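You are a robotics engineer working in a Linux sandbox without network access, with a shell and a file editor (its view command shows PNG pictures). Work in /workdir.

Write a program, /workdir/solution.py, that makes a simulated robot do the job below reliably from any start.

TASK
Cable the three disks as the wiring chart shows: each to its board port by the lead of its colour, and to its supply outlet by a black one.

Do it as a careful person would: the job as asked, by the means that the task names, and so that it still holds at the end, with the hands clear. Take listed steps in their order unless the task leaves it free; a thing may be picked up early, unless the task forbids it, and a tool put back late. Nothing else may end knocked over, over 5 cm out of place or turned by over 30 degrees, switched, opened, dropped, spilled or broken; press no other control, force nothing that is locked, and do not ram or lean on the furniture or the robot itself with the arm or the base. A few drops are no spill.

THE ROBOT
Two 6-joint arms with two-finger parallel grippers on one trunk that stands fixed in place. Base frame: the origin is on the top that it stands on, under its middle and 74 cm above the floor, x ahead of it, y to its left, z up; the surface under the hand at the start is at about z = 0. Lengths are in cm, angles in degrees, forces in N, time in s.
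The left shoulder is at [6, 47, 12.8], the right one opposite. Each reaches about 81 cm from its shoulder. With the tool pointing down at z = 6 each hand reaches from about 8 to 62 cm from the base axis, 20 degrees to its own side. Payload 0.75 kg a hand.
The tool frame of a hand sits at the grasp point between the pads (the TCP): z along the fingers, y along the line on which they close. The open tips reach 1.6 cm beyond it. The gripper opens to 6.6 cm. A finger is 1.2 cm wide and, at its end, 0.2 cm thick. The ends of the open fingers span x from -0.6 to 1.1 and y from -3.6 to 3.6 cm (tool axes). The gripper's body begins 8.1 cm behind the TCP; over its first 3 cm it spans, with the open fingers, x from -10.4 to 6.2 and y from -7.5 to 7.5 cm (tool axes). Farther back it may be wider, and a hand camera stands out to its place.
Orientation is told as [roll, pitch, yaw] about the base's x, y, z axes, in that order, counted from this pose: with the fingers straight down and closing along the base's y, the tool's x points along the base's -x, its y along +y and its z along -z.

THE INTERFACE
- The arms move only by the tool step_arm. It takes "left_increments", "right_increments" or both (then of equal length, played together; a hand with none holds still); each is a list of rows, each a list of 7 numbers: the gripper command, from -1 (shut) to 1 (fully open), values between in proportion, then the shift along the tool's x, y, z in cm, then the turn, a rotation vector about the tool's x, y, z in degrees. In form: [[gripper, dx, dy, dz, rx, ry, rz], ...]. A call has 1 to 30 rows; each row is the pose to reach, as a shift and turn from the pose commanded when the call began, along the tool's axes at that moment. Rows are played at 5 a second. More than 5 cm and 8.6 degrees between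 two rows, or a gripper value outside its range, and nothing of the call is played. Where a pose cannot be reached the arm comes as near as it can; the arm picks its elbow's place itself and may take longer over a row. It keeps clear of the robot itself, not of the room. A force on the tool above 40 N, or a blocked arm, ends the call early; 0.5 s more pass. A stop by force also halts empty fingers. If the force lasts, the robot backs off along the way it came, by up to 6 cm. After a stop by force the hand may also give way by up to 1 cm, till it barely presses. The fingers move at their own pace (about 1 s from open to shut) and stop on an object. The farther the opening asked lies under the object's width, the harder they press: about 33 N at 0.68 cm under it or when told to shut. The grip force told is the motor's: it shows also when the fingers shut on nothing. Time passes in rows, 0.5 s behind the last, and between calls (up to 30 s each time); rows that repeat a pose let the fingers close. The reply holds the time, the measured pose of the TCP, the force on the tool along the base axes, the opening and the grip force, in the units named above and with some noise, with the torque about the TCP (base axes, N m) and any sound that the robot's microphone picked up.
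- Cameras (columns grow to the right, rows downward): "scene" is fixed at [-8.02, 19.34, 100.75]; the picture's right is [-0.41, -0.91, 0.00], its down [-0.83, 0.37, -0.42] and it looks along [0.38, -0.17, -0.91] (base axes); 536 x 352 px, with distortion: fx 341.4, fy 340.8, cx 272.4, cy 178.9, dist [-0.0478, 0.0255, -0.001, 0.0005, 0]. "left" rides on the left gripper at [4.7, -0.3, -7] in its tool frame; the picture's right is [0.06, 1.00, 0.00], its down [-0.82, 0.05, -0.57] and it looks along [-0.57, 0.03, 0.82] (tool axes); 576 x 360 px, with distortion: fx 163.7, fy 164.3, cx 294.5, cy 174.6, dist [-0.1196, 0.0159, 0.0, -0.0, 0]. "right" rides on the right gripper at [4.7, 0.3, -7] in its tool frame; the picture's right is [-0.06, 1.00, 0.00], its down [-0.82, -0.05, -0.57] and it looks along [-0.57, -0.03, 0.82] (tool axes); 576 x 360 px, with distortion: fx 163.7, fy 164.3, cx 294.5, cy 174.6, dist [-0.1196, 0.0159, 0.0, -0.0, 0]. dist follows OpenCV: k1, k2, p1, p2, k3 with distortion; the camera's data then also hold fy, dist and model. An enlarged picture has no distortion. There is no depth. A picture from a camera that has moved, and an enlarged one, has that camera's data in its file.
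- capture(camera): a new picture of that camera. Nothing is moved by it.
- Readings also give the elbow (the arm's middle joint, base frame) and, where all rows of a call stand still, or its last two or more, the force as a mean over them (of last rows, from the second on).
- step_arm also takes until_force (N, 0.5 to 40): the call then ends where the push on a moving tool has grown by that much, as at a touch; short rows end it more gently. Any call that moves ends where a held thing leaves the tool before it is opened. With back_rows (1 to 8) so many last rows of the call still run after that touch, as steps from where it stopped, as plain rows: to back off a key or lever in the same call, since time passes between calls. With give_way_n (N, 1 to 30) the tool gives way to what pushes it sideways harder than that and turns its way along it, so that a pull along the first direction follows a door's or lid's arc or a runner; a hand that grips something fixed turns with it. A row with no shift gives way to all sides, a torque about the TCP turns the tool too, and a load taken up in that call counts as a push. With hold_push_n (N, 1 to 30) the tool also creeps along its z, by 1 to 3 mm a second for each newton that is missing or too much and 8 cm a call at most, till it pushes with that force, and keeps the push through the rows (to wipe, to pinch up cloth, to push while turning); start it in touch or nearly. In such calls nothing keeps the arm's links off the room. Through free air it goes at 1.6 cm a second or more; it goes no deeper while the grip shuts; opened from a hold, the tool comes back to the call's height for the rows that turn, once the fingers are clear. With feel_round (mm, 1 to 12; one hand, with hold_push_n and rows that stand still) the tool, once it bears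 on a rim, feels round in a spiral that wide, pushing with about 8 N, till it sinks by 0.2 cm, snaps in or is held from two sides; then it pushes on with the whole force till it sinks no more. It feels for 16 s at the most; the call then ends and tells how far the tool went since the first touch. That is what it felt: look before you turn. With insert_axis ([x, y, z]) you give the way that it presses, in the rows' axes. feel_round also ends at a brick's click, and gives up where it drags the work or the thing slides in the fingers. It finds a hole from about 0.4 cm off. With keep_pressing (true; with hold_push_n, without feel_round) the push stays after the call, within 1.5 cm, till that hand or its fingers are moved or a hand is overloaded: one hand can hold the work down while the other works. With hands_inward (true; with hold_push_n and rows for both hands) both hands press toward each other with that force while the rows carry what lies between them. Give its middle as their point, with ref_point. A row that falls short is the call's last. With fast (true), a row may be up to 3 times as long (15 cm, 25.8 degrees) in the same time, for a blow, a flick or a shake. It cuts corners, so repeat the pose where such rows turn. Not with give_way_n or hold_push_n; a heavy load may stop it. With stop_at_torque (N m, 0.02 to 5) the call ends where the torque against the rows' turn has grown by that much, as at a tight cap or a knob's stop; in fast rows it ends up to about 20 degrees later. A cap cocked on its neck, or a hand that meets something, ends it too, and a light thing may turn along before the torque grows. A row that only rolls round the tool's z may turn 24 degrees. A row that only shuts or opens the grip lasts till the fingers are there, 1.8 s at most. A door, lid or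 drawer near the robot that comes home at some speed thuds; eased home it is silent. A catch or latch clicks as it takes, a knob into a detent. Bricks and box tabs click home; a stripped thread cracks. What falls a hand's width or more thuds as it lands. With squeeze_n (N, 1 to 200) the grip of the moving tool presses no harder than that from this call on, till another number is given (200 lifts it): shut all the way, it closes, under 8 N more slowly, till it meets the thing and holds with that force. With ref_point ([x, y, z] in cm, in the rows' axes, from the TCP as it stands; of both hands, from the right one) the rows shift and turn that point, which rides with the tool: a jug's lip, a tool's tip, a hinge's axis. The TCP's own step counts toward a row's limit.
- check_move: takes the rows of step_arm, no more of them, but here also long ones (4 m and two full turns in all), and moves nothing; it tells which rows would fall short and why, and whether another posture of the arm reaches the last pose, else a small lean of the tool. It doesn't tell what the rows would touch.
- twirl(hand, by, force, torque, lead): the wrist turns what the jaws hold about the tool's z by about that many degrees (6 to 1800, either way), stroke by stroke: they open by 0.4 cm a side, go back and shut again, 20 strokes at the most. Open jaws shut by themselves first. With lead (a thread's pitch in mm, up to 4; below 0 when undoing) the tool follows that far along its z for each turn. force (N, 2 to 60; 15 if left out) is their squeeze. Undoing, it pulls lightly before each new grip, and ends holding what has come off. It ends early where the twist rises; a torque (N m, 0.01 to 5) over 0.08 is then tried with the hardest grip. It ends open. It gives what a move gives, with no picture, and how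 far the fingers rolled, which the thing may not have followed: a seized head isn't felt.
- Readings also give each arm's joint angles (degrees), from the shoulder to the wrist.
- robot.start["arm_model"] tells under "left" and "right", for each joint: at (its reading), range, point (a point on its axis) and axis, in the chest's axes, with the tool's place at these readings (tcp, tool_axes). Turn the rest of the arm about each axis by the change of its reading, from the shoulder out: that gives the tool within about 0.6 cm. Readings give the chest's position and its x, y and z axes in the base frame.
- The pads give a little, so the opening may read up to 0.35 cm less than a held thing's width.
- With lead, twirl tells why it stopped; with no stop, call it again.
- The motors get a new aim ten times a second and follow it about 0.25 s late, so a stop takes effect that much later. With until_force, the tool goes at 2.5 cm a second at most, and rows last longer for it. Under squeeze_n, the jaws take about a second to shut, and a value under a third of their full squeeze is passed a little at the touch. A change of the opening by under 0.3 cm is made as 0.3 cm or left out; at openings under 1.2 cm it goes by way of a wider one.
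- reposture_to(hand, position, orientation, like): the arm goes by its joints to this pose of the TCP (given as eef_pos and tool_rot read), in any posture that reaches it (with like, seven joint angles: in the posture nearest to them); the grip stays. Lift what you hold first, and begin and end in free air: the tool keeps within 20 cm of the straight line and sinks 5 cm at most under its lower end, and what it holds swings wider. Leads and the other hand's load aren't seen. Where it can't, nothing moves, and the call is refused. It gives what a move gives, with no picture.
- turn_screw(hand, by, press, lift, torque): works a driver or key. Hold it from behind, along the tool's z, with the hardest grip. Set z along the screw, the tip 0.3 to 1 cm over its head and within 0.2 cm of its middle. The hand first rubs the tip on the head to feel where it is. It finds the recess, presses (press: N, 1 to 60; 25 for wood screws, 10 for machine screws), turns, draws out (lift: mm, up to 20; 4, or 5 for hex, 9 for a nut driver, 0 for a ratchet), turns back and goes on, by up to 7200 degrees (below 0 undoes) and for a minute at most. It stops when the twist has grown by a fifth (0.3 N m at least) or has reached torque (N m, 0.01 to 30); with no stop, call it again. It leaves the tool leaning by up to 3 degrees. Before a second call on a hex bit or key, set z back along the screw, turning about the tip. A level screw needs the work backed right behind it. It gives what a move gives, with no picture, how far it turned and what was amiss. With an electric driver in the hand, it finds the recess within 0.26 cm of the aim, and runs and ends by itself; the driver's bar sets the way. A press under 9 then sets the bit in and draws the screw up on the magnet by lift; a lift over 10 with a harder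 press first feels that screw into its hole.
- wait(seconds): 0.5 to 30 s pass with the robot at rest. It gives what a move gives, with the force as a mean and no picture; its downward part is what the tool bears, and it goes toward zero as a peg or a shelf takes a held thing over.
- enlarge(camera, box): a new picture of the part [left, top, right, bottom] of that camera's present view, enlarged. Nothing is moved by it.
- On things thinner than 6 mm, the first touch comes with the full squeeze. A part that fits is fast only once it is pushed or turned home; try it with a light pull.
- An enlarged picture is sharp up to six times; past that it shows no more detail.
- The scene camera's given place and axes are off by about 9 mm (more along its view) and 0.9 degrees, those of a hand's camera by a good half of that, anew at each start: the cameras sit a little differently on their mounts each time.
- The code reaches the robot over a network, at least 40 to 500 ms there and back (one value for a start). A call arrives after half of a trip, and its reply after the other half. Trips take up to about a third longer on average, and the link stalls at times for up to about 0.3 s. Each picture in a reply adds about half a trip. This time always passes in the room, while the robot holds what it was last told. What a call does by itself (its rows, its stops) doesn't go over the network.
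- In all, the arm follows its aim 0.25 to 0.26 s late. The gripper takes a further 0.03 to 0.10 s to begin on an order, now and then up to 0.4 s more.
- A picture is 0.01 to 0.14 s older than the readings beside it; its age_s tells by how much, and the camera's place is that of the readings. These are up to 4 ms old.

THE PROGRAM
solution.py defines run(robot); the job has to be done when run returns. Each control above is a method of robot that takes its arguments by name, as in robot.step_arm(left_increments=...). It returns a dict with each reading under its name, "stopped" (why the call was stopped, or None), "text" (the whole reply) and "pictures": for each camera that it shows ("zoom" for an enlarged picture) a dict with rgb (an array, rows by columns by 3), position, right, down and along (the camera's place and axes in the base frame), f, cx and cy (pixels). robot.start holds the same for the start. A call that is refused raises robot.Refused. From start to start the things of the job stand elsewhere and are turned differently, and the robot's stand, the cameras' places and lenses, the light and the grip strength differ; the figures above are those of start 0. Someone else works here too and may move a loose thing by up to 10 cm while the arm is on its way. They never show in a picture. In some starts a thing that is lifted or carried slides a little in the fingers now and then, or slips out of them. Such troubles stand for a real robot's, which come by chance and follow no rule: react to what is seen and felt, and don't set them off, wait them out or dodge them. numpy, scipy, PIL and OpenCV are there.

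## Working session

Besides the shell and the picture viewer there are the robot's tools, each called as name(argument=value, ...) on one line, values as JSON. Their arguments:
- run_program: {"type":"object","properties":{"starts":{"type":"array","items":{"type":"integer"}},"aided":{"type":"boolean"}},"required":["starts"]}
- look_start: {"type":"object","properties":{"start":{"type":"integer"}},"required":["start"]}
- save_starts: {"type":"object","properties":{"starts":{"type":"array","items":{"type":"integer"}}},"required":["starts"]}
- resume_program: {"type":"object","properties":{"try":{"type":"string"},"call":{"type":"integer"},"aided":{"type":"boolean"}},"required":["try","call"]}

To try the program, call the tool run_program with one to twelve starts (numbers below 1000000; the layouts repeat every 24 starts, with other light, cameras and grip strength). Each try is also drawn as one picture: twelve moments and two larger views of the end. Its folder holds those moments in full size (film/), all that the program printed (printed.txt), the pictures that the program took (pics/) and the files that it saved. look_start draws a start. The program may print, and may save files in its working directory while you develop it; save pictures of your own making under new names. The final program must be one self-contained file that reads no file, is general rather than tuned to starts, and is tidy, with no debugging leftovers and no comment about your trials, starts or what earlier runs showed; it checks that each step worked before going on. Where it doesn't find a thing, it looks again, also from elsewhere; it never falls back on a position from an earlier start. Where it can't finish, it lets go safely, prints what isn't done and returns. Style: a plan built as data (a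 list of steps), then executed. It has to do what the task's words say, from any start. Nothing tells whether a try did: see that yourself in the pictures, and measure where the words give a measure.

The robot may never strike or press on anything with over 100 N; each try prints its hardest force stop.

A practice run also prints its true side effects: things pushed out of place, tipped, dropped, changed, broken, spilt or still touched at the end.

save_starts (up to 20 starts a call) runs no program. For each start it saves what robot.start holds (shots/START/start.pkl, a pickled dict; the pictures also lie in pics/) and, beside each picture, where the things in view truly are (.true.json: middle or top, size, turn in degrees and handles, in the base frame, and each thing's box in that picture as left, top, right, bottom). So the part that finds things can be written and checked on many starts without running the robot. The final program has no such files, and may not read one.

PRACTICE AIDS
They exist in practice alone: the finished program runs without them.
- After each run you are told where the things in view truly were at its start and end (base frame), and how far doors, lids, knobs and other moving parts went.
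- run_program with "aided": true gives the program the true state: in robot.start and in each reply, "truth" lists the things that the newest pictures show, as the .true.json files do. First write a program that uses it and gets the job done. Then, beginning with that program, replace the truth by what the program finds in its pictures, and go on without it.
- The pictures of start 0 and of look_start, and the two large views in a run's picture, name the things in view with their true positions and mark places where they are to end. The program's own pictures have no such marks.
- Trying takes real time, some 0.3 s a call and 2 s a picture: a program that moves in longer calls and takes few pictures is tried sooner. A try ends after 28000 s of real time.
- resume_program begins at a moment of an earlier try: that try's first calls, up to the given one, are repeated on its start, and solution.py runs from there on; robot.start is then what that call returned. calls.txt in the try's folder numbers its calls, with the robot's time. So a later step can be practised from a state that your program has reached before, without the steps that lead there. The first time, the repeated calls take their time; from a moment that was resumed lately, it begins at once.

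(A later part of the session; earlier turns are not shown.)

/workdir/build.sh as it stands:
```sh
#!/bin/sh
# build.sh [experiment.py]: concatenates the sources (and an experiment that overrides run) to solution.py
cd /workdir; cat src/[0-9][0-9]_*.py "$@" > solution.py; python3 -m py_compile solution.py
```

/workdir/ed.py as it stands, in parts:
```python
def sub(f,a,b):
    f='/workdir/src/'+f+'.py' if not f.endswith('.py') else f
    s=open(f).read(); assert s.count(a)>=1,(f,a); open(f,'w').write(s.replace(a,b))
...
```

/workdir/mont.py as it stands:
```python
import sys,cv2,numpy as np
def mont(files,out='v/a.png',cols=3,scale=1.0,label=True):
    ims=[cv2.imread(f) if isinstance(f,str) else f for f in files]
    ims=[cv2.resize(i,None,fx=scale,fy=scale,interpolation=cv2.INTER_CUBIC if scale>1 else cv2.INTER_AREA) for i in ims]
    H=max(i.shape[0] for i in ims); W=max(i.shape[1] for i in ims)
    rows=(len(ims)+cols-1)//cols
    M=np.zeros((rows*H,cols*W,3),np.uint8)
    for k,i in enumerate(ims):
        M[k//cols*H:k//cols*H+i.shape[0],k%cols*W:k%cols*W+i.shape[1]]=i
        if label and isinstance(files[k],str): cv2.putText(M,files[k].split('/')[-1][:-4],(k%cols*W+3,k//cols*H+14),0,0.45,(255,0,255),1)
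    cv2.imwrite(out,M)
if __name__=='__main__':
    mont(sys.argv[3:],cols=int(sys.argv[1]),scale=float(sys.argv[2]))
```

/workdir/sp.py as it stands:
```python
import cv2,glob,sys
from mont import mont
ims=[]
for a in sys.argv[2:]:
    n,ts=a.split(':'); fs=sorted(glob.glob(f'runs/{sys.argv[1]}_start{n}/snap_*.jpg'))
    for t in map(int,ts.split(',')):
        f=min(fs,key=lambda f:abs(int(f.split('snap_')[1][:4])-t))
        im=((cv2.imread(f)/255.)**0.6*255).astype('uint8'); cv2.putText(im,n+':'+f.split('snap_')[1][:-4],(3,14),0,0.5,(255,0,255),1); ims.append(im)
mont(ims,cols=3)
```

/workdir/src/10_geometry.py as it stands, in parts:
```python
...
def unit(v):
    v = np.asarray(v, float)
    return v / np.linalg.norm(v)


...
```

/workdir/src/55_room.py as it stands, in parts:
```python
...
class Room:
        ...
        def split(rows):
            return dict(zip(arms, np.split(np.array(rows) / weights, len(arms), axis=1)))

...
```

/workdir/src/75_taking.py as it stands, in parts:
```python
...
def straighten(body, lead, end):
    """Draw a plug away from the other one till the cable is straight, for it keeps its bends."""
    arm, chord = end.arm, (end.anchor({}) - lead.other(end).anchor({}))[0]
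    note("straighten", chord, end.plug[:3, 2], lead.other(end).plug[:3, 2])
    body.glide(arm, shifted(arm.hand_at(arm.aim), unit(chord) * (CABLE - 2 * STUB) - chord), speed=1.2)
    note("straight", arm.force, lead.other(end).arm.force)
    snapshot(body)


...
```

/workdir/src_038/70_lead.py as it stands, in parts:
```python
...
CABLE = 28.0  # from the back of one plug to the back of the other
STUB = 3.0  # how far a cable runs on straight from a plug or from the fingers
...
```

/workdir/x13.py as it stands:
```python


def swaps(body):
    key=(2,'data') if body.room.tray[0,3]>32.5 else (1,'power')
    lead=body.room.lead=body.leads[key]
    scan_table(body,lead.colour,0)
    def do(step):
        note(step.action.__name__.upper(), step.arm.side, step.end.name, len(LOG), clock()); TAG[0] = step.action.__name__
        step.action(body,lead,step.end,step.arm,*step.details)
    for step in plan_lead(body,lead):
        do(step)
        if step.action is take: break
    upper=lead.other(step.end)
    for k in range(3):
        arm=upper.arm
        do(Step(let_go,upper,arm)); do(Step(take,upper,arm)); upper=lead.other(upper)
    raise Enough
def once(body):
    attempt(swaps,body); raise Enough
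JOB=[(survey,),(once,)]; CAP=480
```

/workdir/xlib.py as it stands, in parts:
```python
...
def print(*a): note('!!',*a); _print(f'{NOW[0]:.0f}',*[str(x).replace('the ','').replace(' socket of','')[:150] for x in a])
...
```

View /workdir/v/b.png

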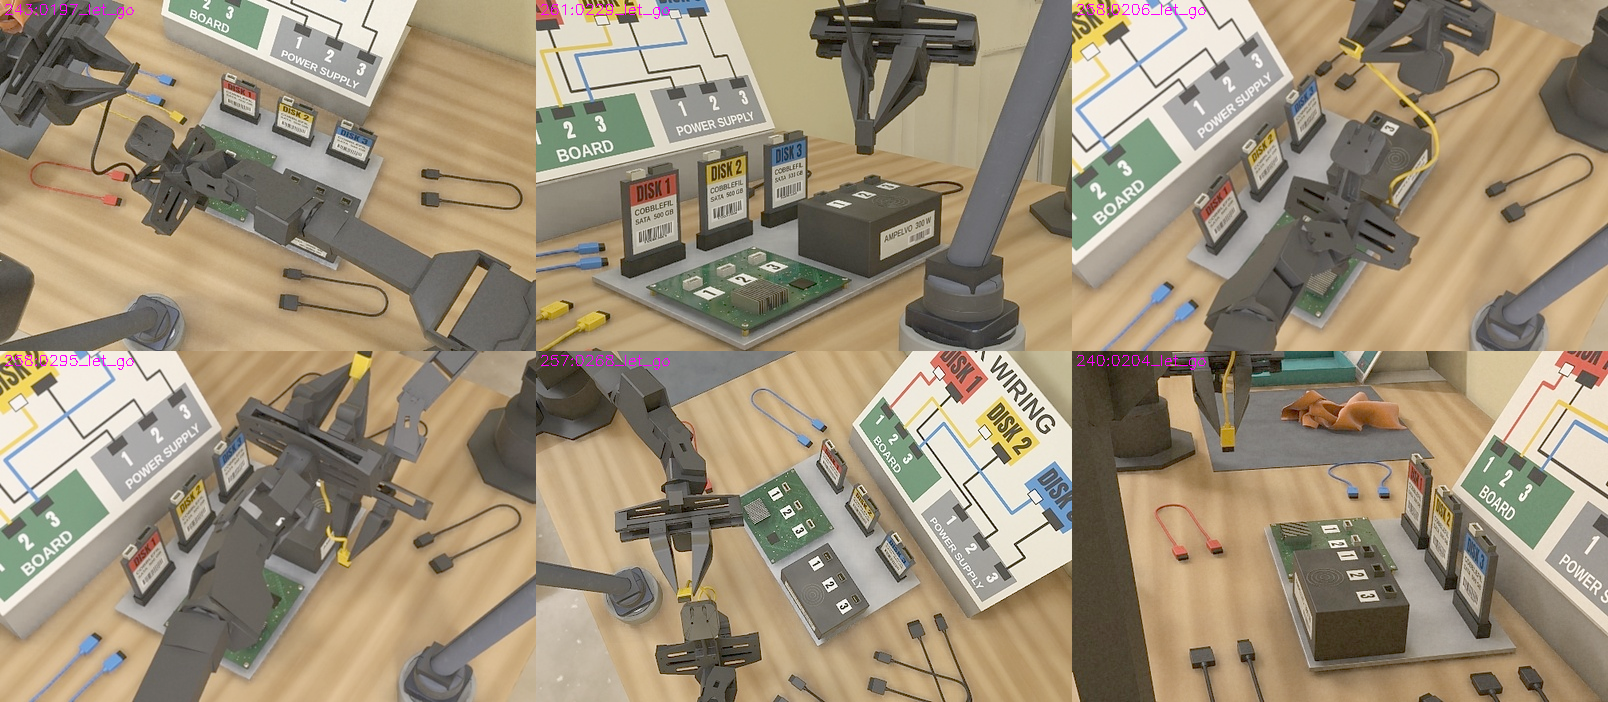

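View /workdir/v/a.png

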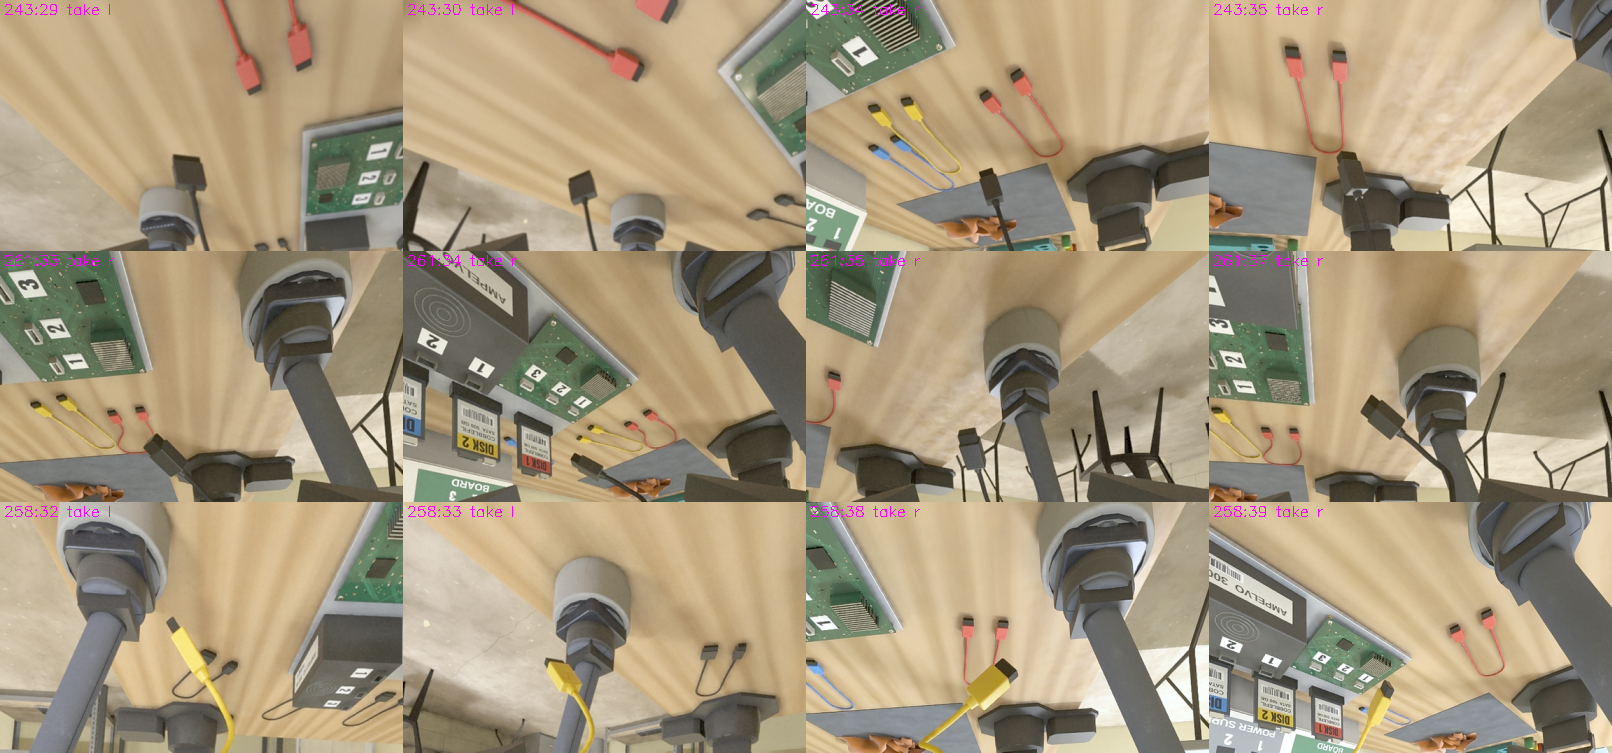

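```bash
cd /workdir && grep -n -A12 "def strain_for" src/50_arm.py; grep -n "STIFF" src/*.py | head; cat src/60_body.py | cut -c1-190
```

```text
121:    def strain_for(self, point, force):
122-        """By how much the joints' commands must lead them for the hand to press at a point of its frame."""
123-        moves = [apply(self.hand_at(self.aim + step), point) - apply(self.hand_at(self.aim), point) for step in 1e-4 * np.eye(6)]
124-        return np.array(moves) @ force / 1e-4 / STIFFNESS
125-
126-    def rows(self, path, strains):
127-        """Rows of step_arm for a path of true joint angles, and the state after the last of them."""
128-        told, lead, rows = self.told, self.lead, []
129-        for angles, strain in zip(path, strains):
130-            lead = np.clip(lead + 3 * (angles - self.offsets - told), LEAD_FALLING, LEAD_RISING)
131-            told = angles - self.offsets
132-            command = self.chain.tool(told + lead + strain)
133-            step = difference(self.command, command)
src/50_arm.py:9:STIFFNESS = np.array([150, 250, 350, 70, 100, 20]) * 100  # of the joints, in N cm per radian
src/50_arm.py:124:        return np.array(moves) @ force / 1e-4 / STIFFNESS
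# ---------------------------------------------------------------- moving and looking

def cube(centre, half):
    return np.asarray(centre, float) + np.array(list(itertools.product((-1, 1), repeat=3))) * half


def rows_at(marks, rows):
    """Rows of numbers taken at marks that may lie between them."""
    return np.column_stack([np.interp(marks, np.arange(len(rows)), column) for column in np.transpose(rows)])


def durations(paths, speed):
    """How many rows each step of paths, a dict of rows of joint angles, takes at this many cm a row."""
    needs = []
    for arm, rows in paths.items():
        _, _, tcp, R = arm.chain.links(rows)
        needs += [np.linalg.norm(np.diff(tcp, axis=0), axis=1) / speed,
                  np.linalg.norm(np.diff(R, axis=0), axis=(1, 2)) / math.sqrt(2) / (5.8 * DEG),
                  np.abs(np.diff(rows, axis=0)).max(1) / (9 * DEG)]
    return np.max(needs, axis=0) + 1e-6


def timed(paths, speed):
    """Rows along paths, a dict of corners in joint angles, that start and end gently."""
    count = len(next(iter(paths.values())))
    at = np.linspace(0, count - 1, max(60, 3 * count))
    total = np.r_[0, np.cumsum(durations({arm: rows_at(at, corners) for arm, corners in paths.items()}, speed))]
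    t = np.linspace(0, 1, math.ceil(total[-1] * 1.4) + 1)[1:]
    marks = np.interp((t - 0.4 * np.sin(2 * math.pi * t) / (2 * math.pi)) * total[-1], total, at)
    return {arm: rows_at(marks, corners) for arm, corners in paths.items()}


class Body:
    """Both arms, with the moves and looks that the job is made of."""

    def __init__(self, robot):
        self.robot = robot
        self.left, self.right = self.arms = [Arm(side, robot.start) for side in ("left", "right")]
        self.room, self.sightings, self.plugs, self.handles, self.leads = Room(self.arms), [], [], [], {}
        self.time, self.heard = 0.0, collections.Counter()
        self.scene = None  # the scene camera's true pose, once it is known
        self.inspected = self.heard.copy()  # what had been heard when the plugs were last looked over

    def other(self, arm):
        return self.right if arm is self.left else self.left

    def seated(self):
        return [end for lead in self.leads.values() for end in lead.ends if end.state == "seated"]

    def call(self, control, **arguments):
        """Use one of the robot's controls, and take in the readings of its reply."""
        try:
            reply = getattr(self.robot, control)(**arguments)
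        except self.robot.Refused as refusal:
            raise Trouble(f"{control} was refused: {refusal}") from refusal
        self.heard.update(re.findall("snap|pop|thud", " ".join(re.findall("^heard:.*", reply["text"], re.M))))
        if "left_eef_pos" in reply:
            self.time = reply["t"]
            for arm in self.arms:
                arm.read(reply)
        return reply

    def verify(self, reply):
        """Raise Trouble if the robot has stopped or fallen short, or an arm isn't where it was told to be."""
        stopped = reply["stopped"] or " ".join(re.findall(".*out of reach.*", reply["text"]))
        astray = [arm for arm in self.arms if gap(arm.reading, arm.chain.tool(arm.told))[0] > 5.5
                  or np.abs(arm.joints - arm.told).max() > 18 * DEG]
        if stopped or astray:
            note("ASTRAY", [(arm.side[0], (arm.told / DEG).round(), ((arm.joints - arm.told) / DEG).round()) for arm in self.arms])
            for arm in self.arms:
                arm.take_command(arm.reading, arm.joints)
                arm.in_step = False
            raise Trouble(stopped or f"the {astray[0].side} arm hasn't followed")

    def get_in_step(self, arm):
        """If need be, command an arm's present aim outright, so that later rows count from a known pose."""
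        if arm.in_step and np.abs(arm.joints - arm.told).max() < 4 * DEG:
            return
        note("RESYNC", arm.side, arm.in_step, (arm.told / DEG).round(), ((arm.joints - arm.told) / DEG).round())
        tool = arm.chain.tool(arm.told)
        turn = Rotation.from_matrix(tool[:3, :3] @ pointing(0, 0)).as_euler("xyz", degrees=True)
        reply = self.call("reposture_to", hand=arm.side, position=tool[:3, 3].tolist(), orientation=turn.tolist(),
                          like=np.insert(arm.told / DEG, 2, 0).tolist())
        arm.take_command(tool, arm.told)
        arm.in_step = True
        self.verify(reply)

    def play(self, paths, hold=0, strain=None):
        """Play paths, a dict of rows of true joint angles, and hold the last row.

        strain tells how the joints are to press. Steps too long for a row are divided."""
        pressing = np.zeros(6) if strain is None else strain
        paths = {arm: np.vstack([np.r_[arm.aim, arm.strain]] + [np.r_[row, pressing] for row in [*rows] + [rows[-1]] * hold])
                 for arm, rows in paths.items()}
        needs = durations({arm: rows[:, :6] + rows[:, 6:] for arm, rows in paths.items()}, 3.3)
        marks = np.concatenate([np.linspace(k + 1, k, math.ceil(need - 0.02) or 1, endpoint=False)[::-1] for k, need in enumerate(needs)])
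        for part in np.array_split(marks, math.ceil(len(marks) / 30)):
            parts = {arm: arm.rows(*np.split(rows_at(part, rows), 2, axis=1)) for arm, rows in paths.items()}
            reply = self.call("step_arm", **{f"{arm.side}_increments": rows for arm, (rows, _) in parts.items()})
            for arm, (_, state) in parts.items():
                arm.told, arm.lead, arm.strain, arm.command = state
            self.verify(reply)

    def travel(self, *choices):
        """Take arms round whatever is in the way to the first of these goals that they can get to.

        A goal is a dict of joint angles."""
        for goals in choices:
            if all(arm.in_step and np.allclose(arm.aim, angles) for arm, angles in goals.items()):
                return goals
            corners = self.room.way(goals)
            if corners is not None:
                for arm in goals:
                    attempt(self.get_in_step, arm)
                self.play(timed(corners, 2.5 if any(arm.opening == 0 for arm in goals) else 3.2), hold=1)
                for arm in goals:
                    attempt(self.get_in_step, arm)
                return goals
        raise Trouble("there is no free way for the arm")

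    def glide(self, arm, *hands, speed=2.5):
        """Move the hand on straight lines through these poses."""
        path = arm.track(hands, slack=0.3)
        if path is None:
            raise Trouble(f"the {arm.side} arm can't reach")
        self.play(timed({arm: path}, speed), hold=1)

    def nudge(self, arm, goal, speed=1.2):
        """Move the hand by what it lacks to this pose."""
        self.glide(arm, goal @ inverse(arm.hand) @ arm.hand_at(arm.aim), speed=speed)

    def grip(self, arm, opening):
        arm.opening = float(np.clip(opening, 0, OPEN))
        row = [arm.opening / OPEN * 2 - 1] + [0.0] * 6
        self.verify(self.call("step_arm", **{f"{arm.side}_increments": [row] * 3}))

    def wait(self, seconds):
        self.call("wait", seconds=seconds)

    def overlook(self, points):
        """An enlarged picture of these points from the scene camera."""
        lens = self.robot.start["pictures"]["scene"]
        camera = camera_pose(lens) if self.scene is None else self.scene
        return Picture(self.call("enlarge", camera="scene", box=frame(lens, camera, points))["pictures"]["zoom"], camera)

    def peer(self, arm, points=None, box=None):
        """An enlarged picture of these points from a hand's camera, with the fingers marked as covering."""
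        box = box or frame(arm.lens, arm.hand @ arm.mount, points)
        data = self.call("enlarge", camera=arm.side, box=box)["pictures"]["zoom"]
        arm.reading = camera_pose(data) @ inverse(arm.given_mount)
        picture = Picture(data, arm.hand @ arm.mount)
        arm.cover_fingers(picture)
        return picture

    def look(self, arm, points):
        """As peer, for things farther off: the other arm is marked as covering, too."""
        picture, other = self.peer(arm, points), self.other(arm)
        centres, radii = spheres(other, (other.joints + other.offsets)[None])
        for local, radius in zip(apply(inverse(picture.camera), centres[0]), radii):
            if local[2] > max(radius + 1, 0.3 * np.linalg.norm(local)):
                size = (radius + 0.4) * picture.f * np.linalg.norm(local) / local[2] ** 2
                cv2.circle(picture.covered, picture.pixels(local).round().astype(int).tolist(), round(size), 1, -1)
        return picture

    def free_posture(self, arm, hands, margin):
        """The joint angles for the first of these poses that is in reach and in free space."""
        for hand in hands:
            for angles in arm.postures(hand):
                if self.room.margins({arm: angles[None]}).min() > margin:
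                    return angles
        return None
```

```bash
cd /workdir && grep -h -E "TRUTH" runs/041_start243/notes.txt | head -5 | cut -c1-200; grep -h "hanging 0" runs/040_*/notes.txt runs/037_*/notes.txt | awk '{print}' | python3 -c "
import sys,re,numpy as np
R=[]
for l in sys.stdin:
    v=[float(x) for x in re.findall(r'-?\d+\.?\d*',l.split('hanging')[1])]
    if len(v)>=7: R.append(v[:7])
R=np.array(R); ok=R[:,0]>0.4
print(len(R),ok.sum()); print('dz',np.percentile(R[ok,3],[0,5,25,50,75,95])); print('tilt',np.percentile(np.degrees(np.arccos(np.clip(-R[ok,6],-1,1))),[5,25,50,75,90,95,100]))
"
```

```text
197/91/33 TRUTH red:-16,23,0.4 red:-12,24,0.4 bla:-19,-12,0.4 bla:-14,-10,0.6 yel:-1,21,0.4 yel:3,21,0.4 bla:-18,11,48.5 bla:-18,15,18.4 blu:5,26,0.4 blu:10,26,0.4
226 176
dz [-8.82 -1.91 -1.32 -0.15  0.93  1.7 ]
tilt [  0.           0.          11.47834095  14.06986775  14.06986775
  20.72981221 143.13010235]
```

```bash
cd /workdir && export OMP_NUM_THREADS=1 && cat ed.py && python3 - <<'E'
from ed import *
sub('75_taking.py','unit(chord) * (CABLE - 2 * STUB) - chord), speed=1.2)','unit(chord) * (CABLE - 2 * STUB + 2.4) - chord), speed=1.0)')
E
grep -n "STUB + 2.4" src/*.py; sed -i 's/for k in range(3):/for k in range(2):/; s/CAP=480/CAP=400/' x13.py; cat sim.py | head -70; cat wd.py
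```

```text
def sub(f,a,b):
    f='/workdir/src/'+f+'.py' if not f.endswith('.py') else f
    s=open(f).read(); assert s.count(a)>=1,(f,a); open(f,'w').write(s.replace(a,b))
def cut(f,a,b,new):
    f='/workdir/src/'+f+'.py' if not f.endswith('.py') else f
    s=open(f).read(); i=s.index(a); j=s.index(b,i+1) if b else len(s); open(f,'w').write(s[:i]+new+s[j:])
import dev
from dev import *
import traceback
G=dev.__dict__; G['wrap']=lambda a,p=0:a; G['note']=lambda *a:None; G['snapshot']=lambda *a:None; G['U6']=np.ones(6); rng=np.random.default_rng(1)
class Pic:
    e={}
    def __init__(s,c): s.camera=c
ROWS=[0]; SING=[0]
def play(self,paths,hold=0,strain=None):
    ROWS[0]+=len(next(iter(paths.values()))); SING[0]+=np.any([np.abs(np.array(r)[:,4])<STRAIGHT_WRIST for r in paths.values()],axis=0).sum()
    for arm,rows in paths.items():
        arm.told=arm.joints=rows[-1]-arm.offsets; arm.reading=arm.command=arm.chain.tool(arm.told)
        if arm.opening>0: arm.width=arm.opening
def grip(self,arm,opening,**o): arm.opening=opening; arm.width=opening or 1.48
Body.play=play; Body.grip=grip; Body.wait=lambda s,t:None; Body.look=Body.peer=lambda s,arm,*a,**k:Pic(arm.hand@arm.mount); Body.get_in_step=lambda s,a:setattr(a,"in_step",True); G["check_tray"]=lambda *a:0; G['check_grip']=lambda *a:None
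G['check_hold']=lambda b,e:None
G['refit_plug']=lambda p,c,k,g,s,e:(g,0.9)
HID={}
def hanging(pics,colour,kind,guess,reach):
    end=[e for e in BODY.room.lead.ends if e.state=='hanging'][0]; holder=BODY.room.lead.other(end).arm; key=id(end.place)
    if key not in HID: HID[key]=(end.place,inverse(holder.hand)@pose(rng.normal(0,1.5,3))@end.place@motion(np.r_[0,0,0,rng.normal(0,8,2)*DEG,rng.normal(0,20)*DEG]))
    return 0.7,holder.hand@HID[key][1]
G['hanging_plug']=hanging
G['sight_socket']=lambda body,arm,end,plug: body.room.tray@end.socket
G['push']=lambda b,a,e,s,spot:set_down(b,a,e,s) or True
G['standing_out']=lambda *a:0.0
_way=Room.way
def way(self,goals):
    t=time.time(); r=_way(self,goals)
    if DBG and (r is None or time.time()-t>3):
        paths={a:np.linspace(a.aim,q,9) for a,q in goals.items()}
        print('   way',r is not None,round(time.time()-t,1),[(a.side,(a.aim/DEG).round(),(q/DEG).round()) for a,q in goals.items()]); print(self.margins(paths).round(1))
    return r
Room.way=way; DBG=len(sys.argv)>2 and sys.argv[2]=='d'
def layout(n):
    f='layouts.pkl'; D=pickle.load(open(f,'rb')) if glob.glob(f) else {}
    return D[n]
def simulate(n,order=ORDER,verbose=False):
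    global BODY
    tray,chart,plugs=layout(n); body=BODY=Body(FakeRobot(n)); room=body.room; room.tray,room.chart=tray,chart
    body.plugs=[Sighting(s,c,{'data':DATA,'wide':WIDE,'thick':THICK}[k],T,0) for s,c,k,T in plugs]
    PL=list(body.plugs)
    for arm in body.arms: play(body,{arm:REST[None]})
    leads=leads_for(room,{1:('red',1,1),2:('yellow',2,2),3:('blue',3,3)}); t0=time.time(); ROWS[0]=SING[0]=0; out=[]
    for k in order:
        lead=room.lead=leads[k]; body.plugs=[p for p in PL if p.colour==lead.colour]; s=f'{lead.colour[:3]}{k[0]}:'
        try:
            for step in plan_lead(body,lead):
                s+=f' {step.action.__name__[:4]}-{step.arm.side[0]}{lead.ends.index(step.end)}'; t=time.time()
                if step.action is pick: near=sorted((o for o in PL if o.colour==lead.colour),key=lambda o:gap(o.place,step.details[0].place)[0])[:2]; PL=[o for o in PL if not any(o is k for k in near)]
                step.action(body,lead,step.end,step.arm,*step.details)
                if time.time()-t>4: s+=f'[{time.time()-t:.0f}s]'
        except Trouble as e:
            s+=f' !!{e} @'+'/'.join(f.name for f in traceback.extract_tb(e.__traceback__)[1:])
            for arm in body.arms: arm.opening=OPEN; arm.load=np.zeros(3); play(body,{arm:REST[None]})
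        out.append(s)
    print(n,tray[:2,3],f'{time.time()-t0:.0f}s rows',ROWS[0],'singular',SING[0]); print('   '+'\n   '.join(s for s in out if verbose or '!!' in s or '[' in s))
if __name__=='__main__':
    for n in eval(sys.argv[1]): simulate(n,verbose=len(sys.argv)>2)


import threading,os,_thread,sys
def watchdog(limit):
    def bark():
        threading.Event().wait(limit); sys.stdout.write('WATCHDOG\n'); sys.stdout.flush(); _thread.interrupt_main()
        threading.Event().wait(60); os._exit(1)
    threading.Thread(target=bark,daemon=True).start()Traceback (most recent call last):
  File "<stdin>", line 2, in <module>
  File "/workdir/ed.py", line 3, in sub
    s=open(f).read(); assert s.count(a)>=1,(f,a); open(f,'w').write(s.replace(a,b))
      ~~~~^^^
FileNotFoundError: [Errno 2] No such file or directory: '75_taking.py'
```

```bash
cd /workdir && export OMP_NUM_THREADS=1 && python3 - <<'E'
from ed import *
sub('75_taking','unit(chord) * (CABLE - 2 * STUB) - chord), speed=1.2)','unit(chord) * (CABLE - 2 * STUB + 2.4) - chord), speed=1.0)')
E
grep -n "STUB + 2.4" src/*.py; ./build.sh wd.py xlib.py x13.py && (nohup python3 sim.py "range(24)" v > sim_all.txt 2>&1 &) ; sleep 1
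```

```text
src/75_taking.py:450:    body.glide(arm, shifted(arm.hand_at(arm.aim), unit(chord) * (CABLE - 2 * STUB + 2.4) - chord), speed=1.0)
```

run_program(starts=[243,261,258,257,256], aided=true)

```text
start 243: the program ran to its end; ended at 239 s after 103 calls; force stops 0; side effects: rig black2 lead a is still touched; picture: runs/042_start243/film.png
truly, at the start (base frame, cm): red data lead middle [17.9, 26.1, 0.2]; red data plug middle [17.3, 16.6, 0.4], turned 101.0 degrees; red data plug middle [22.0, 17.5, 0.4], turned 101.0 degrees; black power lead middle [17.2, -26.4, 0.3]; black power plug middle [12.6, -18.0, 0.4], turned -76.0 degrees; black power plug middle [17.3, -16.9, 0.6], turned -76.0 degrees; yellow data lead middle [35.6, 22.7, 0.2]; yellow data plug middle [32.1, 14.1, 0.4], turned 84.0 degrees; yellow data plug middle [36.8, 13.1, 0.4], turned 75.0 degrees; black power lead middle [33.0, -37.0, 0.3]; black power plug middle [31.2, -27.6, 0.4], turned -94.0 degrees; black power plug middle [36.0, -27.9, 0.6], turned -94.0 degrees; blue data lead middle [40.9, 27.7, 0.2]; blue data plug middle [38.6, 18.4, 0.4], turned 91.0 degrees; blue data plug middle [43.4, 18.5, 0.4], turned 91.0 degrees; black power lead middle [44.2, -42.3, 0.3]
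truly, at the end (base frame, cm): red data lead middle [17.9, 26.1, 0.2]; red data plug middle [17.3, 16.6, 0.4], turned 101.0 degrees; red data plug middle [22.0, 17.5, 0.4], turned 101.0 degrees; black power lead middle [17.3, -26.4, 0.3]; black power plug middle [12.6, -18.0, 0.4], turned -76.0 degrees; black power plug middle [17.3, -16.9, 0.6], turned -78.0 degrees; yellow data lead middle [35.6, 22.7, 0.2]; yellow data plug middle [32.1, 14.1, 0.4], turned 84.0 degrees; yellow data plug middle [36.8, 13.1, 0.4], turned 75.0 degrees; black power lead middle [14.3, 8.1, 33.3]; black power plug middle [15.3, 4.4, 48.7], turned 91.0 degrees; black power plug middle [17.8, 8.1, 17.6], turned 75.0 degrees; blue data lead middle [40.9, 27.7, 0.2]; blue data plug middle [38.6, 18.4, 0.4], turned 91.0 degrees; blue data plug middle [43.4, 18.5, 0.4], turned 91.0 degrees; black power lead middle [44.2, -42.3, 0.3]
239 swaps: plug isn't where it was
239 ENOUGH
239 END t=239 real=229 cpu=14 {}

start 261: the program ran to its end; ended at 317 s after 113 calls; force stops 0; side effects: rig black1 lead a is still touched; picture: runs/042_start261/film.png
truly, at the start (base frame, cm): red data lead middle [22.3, 28.7, 0.2]; red data plug middle [19.2, 19.6, 0.4], turned 92.0 degrees; red data plug middle [24.0, 20.0, 0.4], turned 77.0 degrees; black power lead middle [23.8, -37.1, 0.3]; black power plug middle [21.2, -28.0, 0.4], turned -89.0 degrees; black power plug middle [26.0, -27.9, 0.6], turned -89.0 degrees; yellow data lead middle [30.3, 24.8, 0.2]; yellow data plug middle [30.0, 15.3, 0.4], turned 103.0 degrees; yellow data plug middle [34.7, 16.4, 0.4], turned 103.0 degrees; black power lead middle [31.4, -40.6, 0.3]; black power plug middle [31.2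, -31.1, 0.4], turned -104.0 degrees; black power plug middle [35.9, -32.2, 0.6], turned -104.0 degrees; blue data lead middle [49.0, 13.8, 0.2]; blue data plug middle [42.3, 7.1, 0.4], turned 60.0 degrees; blue data plug middle [46.4, 4.7, 0.4], turned 60.0 degrees; black power lead middle [49.8, -31.5, 0.3]
truly, at the end (base frame, cm): red data lead middle [22.3, 28.7, 0.2]; red data plug middle [19.2, 19.6, 0.4], turned 92.0 degrees; red data plug middle [24.0, 20.0, 0.4], turned 77.0 degrees; black power lead middle [8.0, -13.6, 27.9]; black power plug middle [4.9, -20.2, 41.6], turned 60.0 degrees; black power plug middle [9.7, -16.7, 13.2], turned -76.0 degrees; yellow data lead middle [30.3, 24.8, 0.2]; yellow data plug middle [30.0, 15.3, 0.4], turned 103.0 degrees; yellow data plug middle [34.7, 16.4, 0.4], turned 103.0 degrees; black power lead middle [31.4, -40.6, 0.3]; black power plug middle [31.3, -31.1, 0.4], turned -106.0 degrees; black power plug middle [35.9, -32.2, 0.6], turned -104.0 degrees; blue data lead middle [49.0, 13.8, 0.2]; blue data plug middle [42.3, 7.1, 0.4], turned 60.0 degrees; blue data plug middle [46.4, 4.7, 0.4], turned 60.0 degrees; black power lead middle [49.8, -31.5, 0.3]
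316 swaps: plug isn't where it was
316 ENOUGH
316 END t=316 real=300 cpu=18 {}

start 258: the program ran to its end; ended at 268 s after 109 calls; force stops 0; side effects: rig yellow lead a is still touched; rig yellow lead is still touched; picture: runs/042_start258/film.png
truly, at the start (base frame, cm): red data lead middle [13.2, 21.4, 0.2]; red data plug middle [9.0, 12.8, 0.4], turned 79.0 degrees; red data plug middle [13.7, 11.9, 0.4], turned 79.0 degrees; black power lead middle [6.5, -28.5, 0.3]; black power plug middle [8.9, -19.2, 0.4], turned -119.0 degrees; black power plug middle [13.1, -21.6, 0.6], turned -119.0 degrees; yellow data lead middle [31.7, 28.3, 0.2]; yellow data plug middle [29.8, 18.7, 0.4], turned 95.0 degrees; yellow data plug middle [34.4, 20.2, 0.4], turned 84.0 degrees; black power lead middle [27.4, -37.4, 0.3]; black power plug middle [29.5, -28.1, 0.4], turned -117.0 degrees; black power plug middle [33.7, -30.3, 0.6], turned -117.0 degrees; blue data lead middle [43.1, 26.7, 0.2]; blue data plug middle [40.0, 17.7, 0.4], turned 85.0 degrees; blue data plug middle [44.7, 17.3, 0.4], turned 85.0 degrees; black power lead middle [46.5, -37.9, 0.3]
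truly, at the end (base frame, cm): red data lead middle [13.2, 21.4, 0.2]; red data plug middle [9.0, 12.8, 0.4], turned 79.0 degrees; black power lead middle [6.5, -28.5, 0.3]; black power plug middle [13.1, -21.6, 0.6], turned -119.0 degrees; yellow data lead middle [8.2, 5.7, 33.7]; yellow data plug middle [9.4, 12.1, 47.8], turned -91.0 degrees; yellow data plug middle [8.6, 3.6, 18.3], turned -176.0 degrees; black power plug middle [33.7, -30.3, 0.6], turned -117.0 degrees; blue data lead middle [43.4, 26.7, 0.2]; blue data plug middle [40.0, 17.7, 0.4], turned 77.0 degrees; blue data plug middle [44.7, 17.3, 0.4], turned 85.0 degrees; black power lead middle [46.5, -37.9, 0.3]; black power plug middle [45.1, -28.4, 0.4], turned -96.0 degrees; black power plug middle [49.9, -29.0, 0.6], turned -96.0 degrees; disk test rig middle [34.4, -5.4, 5.6], turned -88.0 degrees
267 swaps: plug isn't where it was
267 ENOUGH
267 END t=267 real=269 cpu=15 {}

start 257: the program ran to its end; ended at 286 s after 123 calls; force stops 0; side effects: rig yellow lead a is still touched; rig yellow lead b is still touched; picture: runs/042_start257/film.png
truly, at the start (base frame, cm): red data lead middle [21.9, 23.8, 0.2]; red data plug middle [17.3, 15.4, 0.4], turned 76.0 degrees; red data plug middle [21.9, 14.3, 0.4], turned 76.0 degrees; black power lead middle [21.0, -36.9, 0.3]; black power plug middle [14.8, -29.6, 0.4], turned -64.0 degrees; black power plug middle [19.2, -27.5, 0.6], turned -64.0 degrees; yellow data lead middle [28.9, 24.5, 0.2]; yellow data plug middle [26.6, 15.2, 0.4], turned 91.0 degrees; yellow data plug middle [31.4, 15.3, 0.4], turned 91.0 degrees; black power lead middle [39.6, -39.4, 0.6]; black power plug middle [31.4, -34.7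, 0.4], turned -43.0 degrees; black power plug middle [34.8, -31.0, 0.6], turned -47.0 degrees; blue data lead middle [42.8, 23.2, 0.2]; blue data plug middle [44.1, 13.7, 0.4], turned 112.0 degrees; blue data plug middle [48.5, 15.6, 0.4], turned 112.0 degrees; black power lead middle [43.6, -39.1, 0.3]
truly, at the end (base frame, cm): red data lead middle [21.6, 23.8, 0.2]; red data plug middle [17.3, 15.4, 0.4], turned 77.0 degrees; red data plug middle [21.8, 14.2, 0.4], turned 84.0 degrees; black power lead middle [21.0, -36.9, 0.3]; black power plug middle [14.8, -29.6, 0.4], turned -64.0 degrees; black power plug middle [19.2, -27.5, 0.6], turned -64.0 degrees; yellow data lead middle [10.4, -13.0, 32.4]; yellow data plug middle [11.6, -11.4, 15.8], turned 152.0 degrees; yellow data plug middle [10.8, -17.5, 47.5], turned 89.0 degrees; black power lead middle [39.6, -39.4, 0.6]; black power plug middle [31.4, -34.7, 0.4], turned -43.0 degrees; black power plug middle [34.8, -31.0, 0.6], turned -47.0 degrees; blue data lead middle [42.8, 23.2, 0.2]; blue data plug middle [44.1, 13.7, 0.4], turned 112.0 degrees; blue data plug middle [48.5, 15.6, 0.4], turned 112.0 degrees; black power lead middle [43.6, -39.1, 0.3]
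286 ENOUGH
286 END t=286 real=292 cpu=17 {}

start 256: the program ran to its end; ended at 264 s after 105 calls; force stops 0; side effects: rig black2 lead a is still touched; picture: runs/042_start256/film.png
truly, at the start (base frame, cm): red data lead middle [14.9, 6.6, 0.2]; red data plug middle [17.1, -2.7, 0.4], turned 118.0 degrees; red data plug middle [21.4, -0.4, 0.4], turned 118.0 degrees; black power lead middle [19.9, -59.4, 0.3]; black power plug middle [21.2, -50.0, 0.4], turned -112.0 degrees; black power plug middle [25.6, -51.8, 0.6], turned -112.0 degrees; yellow data lead middle [36.2, 4.3, 0.2]; yellow data plug middle [31.9, -4.3, 0.4], turned 78.0 degrees; yellow data plug middle [36.6, -5.3, 0.4], turned 78.0 degrees; black power lead middle [33.6, -58.7, 0.3]; black power plug middle [31.5, -49.4, 0.4], turned -92.0 degrees; black power plug middle [36.3, -49.6, 0.6], turned -92.0 degrees; blue data lead middle [53.8, 2.7, 0.2]; blue data plug middle [51.4, -6.5, 0.4], turned 90.0 degrees; black power lead middle [43.1, -60.0, 0.3]; black power plug middle [42.5, -50.5, 0.4], turned -101.0 degrees
truly, at the end (base frame, cm): red data lead middle [14.9, 6.6, 0.2]; red data plug middle [17.1, -2.7, 0.4], turned 118.0 degrees; red data plug middle [21.4, -0.4, 0.4], turned 118.0 degrees; black power lead middle [19.9, -59.4, 0.3]; black power plug middle [21.2, -50.0, 0.4], turned -112.0 degrees; black power plug middle [25.6, -51.8, 0.6], turned -112.0 degrees; yellow data lead middle [36.2, 4.3, 0.2]; yellow data plug middle [31.9, -4.3, 0.4], turned 78.0 degrees; yellow data plug middle [36.6, -5.3, 0.4], turned 78.0 degrees; black power lead middle [13.3, 20.1, 24.5]; black power plug middle [11.0, 23.0, 40.3], turned -70.0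 degrees; black power plug middle [10.0, 17.2, 9.9], turned -79.0 degrees; blue data lead middle [53.8, 2.7, 0.2]; blue data plug middle [51.4, -6.5, 0.4], turned 90.0 degrees; black power lead middle [43.1, -60.0, 0.3]; black power plug middle [42.5, -50.5, 0.4], turned -101.0 degrees
264 swaps: hanging plug is nowhere to be seen
264 ENOUGH
264 END t=264 real=262 cpu=20 {}
```

```bash
cd /workdir && export OMP_NUM_THREADS=1; for s in 243 261 258 257 256; do echo "== $s"; grep -E "hanging|straight |LET_GO|close in|!!|hold|TRUTH" runs/042_start$s/notes.txt | awk -F/ '$1>150' | sed -E 's/ +/ /g; s/\[ /[/g' | cut -c1-170; done; cat sim_all.txt
```

```text
== 243
171/78/30 hanging 0.51 [-2.44 0.33 0.87] [-0.17 0.04 -0.98] -12.53
174/80/31 close in 0.79 [-0.16 -0.04 0.13 2.73 1.33 2.4 ]
176/82/32 close in 0.69 [-0.03 0.03 0.05 0.56 1.33 0.99]
180/86/33 hold 2.38 0.95 [-0.01 0. -0.12 0.17 0.06 0.65] [-0.37 -0. -1.96]
180/86/33 LET_GO right supply outlet 1 33 t=180 real=156 cpu=9
202/90/33 straight [1.2 1.9 5.2] [-0.7 5.7 -0.3]
202/91/33 TRUTH red:-16,23,0.4 red:-11,24,0.4 bla:-19,-12,0.4 bla:-14,-10,0.6 yel:-1,21,0.4 yel:4,21,0.4 bla:-17,3,48.6 bla:-17,7,16.2 blu:5,26,0.4 blu:10,26,0.4
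231/101/35 hanging 0.34 [-4.52 1.14 2.16] [0.04 0.79 -0.61] -85.75
239/103/36 close in 0.39 [-0.07 -0.56 -1.22 -2.61 1.12 -2.1 ]
239/103/36 !! swaps: the plug isn't where it was
239/103/36 !! ENOUGH
239/103/36 !! END t=239 real=229 cpu=14 {}
== 261
183/74/29 hanging 0.59 [-1.59 -1.91 -0.2 ] [-0.19 -0.11 -0.98] -17.56
190/76/30 close in 0.96 [-0.04 0.05 0.03 0.75 -0.16 -0.52]
193/78/31 close in 0.98 [-0.03 0.07 -0.01 0.32 1.37 0.66]
198/82/32 hold 2.38 0.96 [-0.01 0.02 0.06 -0.2 -0.08 0.1 ] [-0.41 -0.02 -2.1 ]
198/82/32 LET_GO right supply outlet 1 32 t=198 real=179 cpu=9
215/85/32 straight [1.2 1.7 5.1] [0. 8.6 -7.9]
215/86/32 TRUTH red:-7,26,0.4 red:-2,26,0.4 bla:-15,11,48.5 bla:-16,15,16.1 yel:4,22,0.4 yel:9,23,0.4 bla:4,-25,0.4 bla:9,-26,0.6 blu:16,13,0.4 blu:20,11,0.4
246/95/34 hanging 0.49 [2.88 0.05 2.33] [0.41 -0.48 -0.77] 45.32
272/102/36 hanging 0.53 [-0.08 0.27 -0.23] [-0.1 -0.63 -0.77] 4.28
293/109/38 hanging 0.42 [0.01 -0.65 0.38] [0.07 -0.72 -0.69] -86.02
316/113/39 close in 0.36 [0.6 0.94 0.87 -2.71 0.6 0.96]
316/113/39 !! swaps: the plug isn't where it was
316/113/39 !! ENOUGH
316/113/39 !! END t=316 real=300 cpu=18 {}
== 258
175/73/28 hanging 0.67 [1.21 -3.44 -0.92] [-0.23 -0.05 -0.97] 9.35
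191/77/29 close in 0.99 [0.14 0.35 -0.02 -0.37 0.65 0.43]
193/79/30 close in 0.99 [0.01 0. -0. -0.02 -0.01 0.36]
195/81/31 close in 0.99 [0.03 -0. -0.05 0.18 -0.2 -0.15]
200/85/32 hold 1.48 1.0 [0. -0. 0. 0.19 0.31 0.35] [-0.15 -0. -1.66]
200/85/32 LET_GO left board port 2 32 t=200 real=185 cpu=10
218/89/32 straight [2.2 -0.6 3.9] [-2.7 -10.1 -4.4]
218/90/32 TRUTH red:-24,19,0.4 red:-19,18,0.4 bla:-26,-13,0.4 bla:-22,-15,0.6 yel:-16,10,42.2 yel:-17,6,10.2 bla:-6,-23,0.4 bla:-1,-25,0.6 blu:7,23,0.4 blu:12,22,0.4
250/100/34 hanging 0.74 [1.71 0.3 1.37] [-0.38 0.08 -0.92] 73.96
262/103/35 close in 0.66 [1.35 -1.2 0.24 -7.7 -0.32 1.43]
263/105/36 close in 0.97 [0.54 -0.36 -0. 0.9 0. 9.07]
265/107/37 close in 1.0 [0.01 -0.06 0.01 0.25 -0.6 2.13]
267/109/38 close in 0.33 [0.88 0.06 -1.22 2.31 0.32 -0.37]
267/109/38 !! swaps: the plug isn't where it was
267/109/38 !! ENOUGH
267/109/38 !! END t=267 real=269 cpu=15 {}
== 257
158/70/28 hanging 0.63 [-0.43 0.05 -1.65] [-0.05 -0.01 -1. ] 4.44
163/72/29 close in 0.95 [-0.02 0.06 -0.02 -0.28 1.47 -0.81]
166/74/30 close in 0.96 [0.07 0.05 -0.03 0.23 -0.72 -1.06]
171/78/31 hold 1.47 0.95 [-0. 0.02 -0.03 -0.17 0.25 -0.11] [-0.29 -0.01 -1.99]
171/78/31 LET_GO left board port 2 31 t=171 real=153 cpu=7
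188/81/31 straight [1.1 0.8 5.4] [-1.7 -4.9 0.2]
188/82/31 TRUTH red:-17,23,0.4 red:-13,22,0.4 bla:-22,-22,0.4 bla:-18,-20,0.6 yel:-16,17,48.3 yel:-16,13,16.3 bla:-6,-28,0.4 bla:-2,-24,0.6 blu:9,20,0.4 blu:14,22,0.4
212/91/33 hanging 0.61 [0.97 0.9 -1.51] [0.09 0.1 -0.99] 72.11
220/93/34 close in 0.99 [-0.2 0.19 0.09 -1.02 0.31 -0.39]
221/95/35 close in 0.99 [0. 0. 0. 0.01 0.08 -0.04]
223/97/36 close in 1.0 [0.05 -0. -0.04 -0.11 -0.25 0.11]
228/101/37 hold 1.47 0.97 [-0.04 0.01 -0.03 0.13 0.68 -0.11] [-0.3 -0.01 -1.99]
228/101/37 LET_GO right the data socket of disk 2 37 t=228 real=223 cpu=12
246/105/37 straight [1.3 0.6 5.5] [1.5 -11.1 2.4]
246/106/37 TRUTH red:-17,23,0.4 red:-13,22,0.4 bla:-22,-22,0.4 bla:-18,-20,0.6 yel:-16,8,16.1 yel:-17,4,48.3 bla:-6,-28,0.4 bla:-2,-24,0.6 blu:9,20,0.4 blu:14,22,0.4
273/115/39 hanging 0.6 [0.78 0.55 -1.08] [0.03 0.11 -0.99] 63.32
278/117/40 close in 0.89 [-0.15 0.08 0.07 -1.72 -1.42 -0.92]
281/119/41 close in 0.98 [0.14 0.02 -0.07 0.1 1.83 1.93]
286/123/42 hold 1.47 0.96 [-0.01 0.01 0.08 -0.18 0.84 -0.12] [-0.22 -0.01 -1.99]
286/123/42 !! ENOUGH
286/123/42 !! END t=286 real=292 cpu=17 {}
== 256
162/71/29 hold 1.48 0.89 [-0.08 -0. 0.04 0.06 0.08 0.1 ] [0.15 0. -1.46]
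184/78/31 hanging 0.23 [2.58 6.66 -5.5 ] [-0.14 0.62 -0.77] -73.44
192/80/32 hanging 0.47 [2.69 -1. 1.54] [0.24 0.06 -0.97] 17.88
192/80/32 hanging 0.44 [2.71 -1.09 1.65] [0.24 0.04 -0.97] 19.57
198/82/33 close in 0.93 [0. 0.01 0.03 -0.78 0.77 -2.63]
201/84/34 close in 0.95 [-0.03 0.01 -0.03 0.05 0.19 -0.03]
206/88/35 hold 2.38 0.96 [-0.05 -0.02 -0.05 0.02 0. 0.22] [-0.27 0.02 -1.89]
206/88/35 LET_GO left supply outlet 1 35 t=206 real=193 cpu=15
223/91/35 straight [-1.7 0.4 7.7] [-7.7 -21.3 -10.4]
223/92/35 TRUTH red:-8,25,0.4 red:-3,27,0.4 bla:-10,-22,0.4 bla:-6,-25,0.6 yel:7,22,0.4 yel:11,20,0.4 bla:-14,44,48.0 bla:-12,40,25.0 blu:26,17,0.4 bla:11,-26,0.4
251/102/37 hanging 0.68 [-1.92 -2.37 -0.38] [-0.42 -0.68 -0.6 ] -7.98
264/105/37 !! swaps: the hanging plug is nowhere to be seen
264/105/37 !! ENOUGH
264/105/37 !! END t=264 real=262 cpu=20 {}
```

```bash
cd /workdir && export OMP_NUM_THREADS=1; python3 sp.py 042 256:223 243:202 258:218; grep -E "straighten" runs/042_*/notes.txt | cut -c1-200; cat sim_all.txt; ps aux | grep sim.py | head -3
```

```text
runs/042_start243/notes.txt:200/89/33 straighten [  0.01   1.62 -20.67] [ 0.    0.01 -1.  ] [-0.01 -0.51  0.86]
runs/042_start256/notes.txt:221/90/35 straighten [  2.82  -3.36 -20.98] [-0.37  0.45  0.81] [-0.32  0.39  0.86]
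runs/042_start257/notes.txt:186/80/31 straighten [  0.    -1.73 -20.49] [ 0.01  0.   -1.  ] [-0.01  0.5   0.86]
runs/042_start257/notes.txt:244/104/37 straighten [  0.     1.38 -20.34] [ 0.   -0.01 -1.  ] [-0.   -0.5   0.86]
runs/042_start258/notes.txt:216/88/32 straighten [  0.02  -1.69 -20.54] [ 0.    0.01 -1.  ] [0.   0.51 0.86]
runs/042_start261/notes.txt:213/84/32 straighten [ -0.57   1.59 -20.56] [ 0.01 -0.02 -1.  ] [ 0.17 -0.47  0.86]
agent     7180  0.0  0.0   4320  2636 ?        S    10:03   0:00 grep sim.py
```

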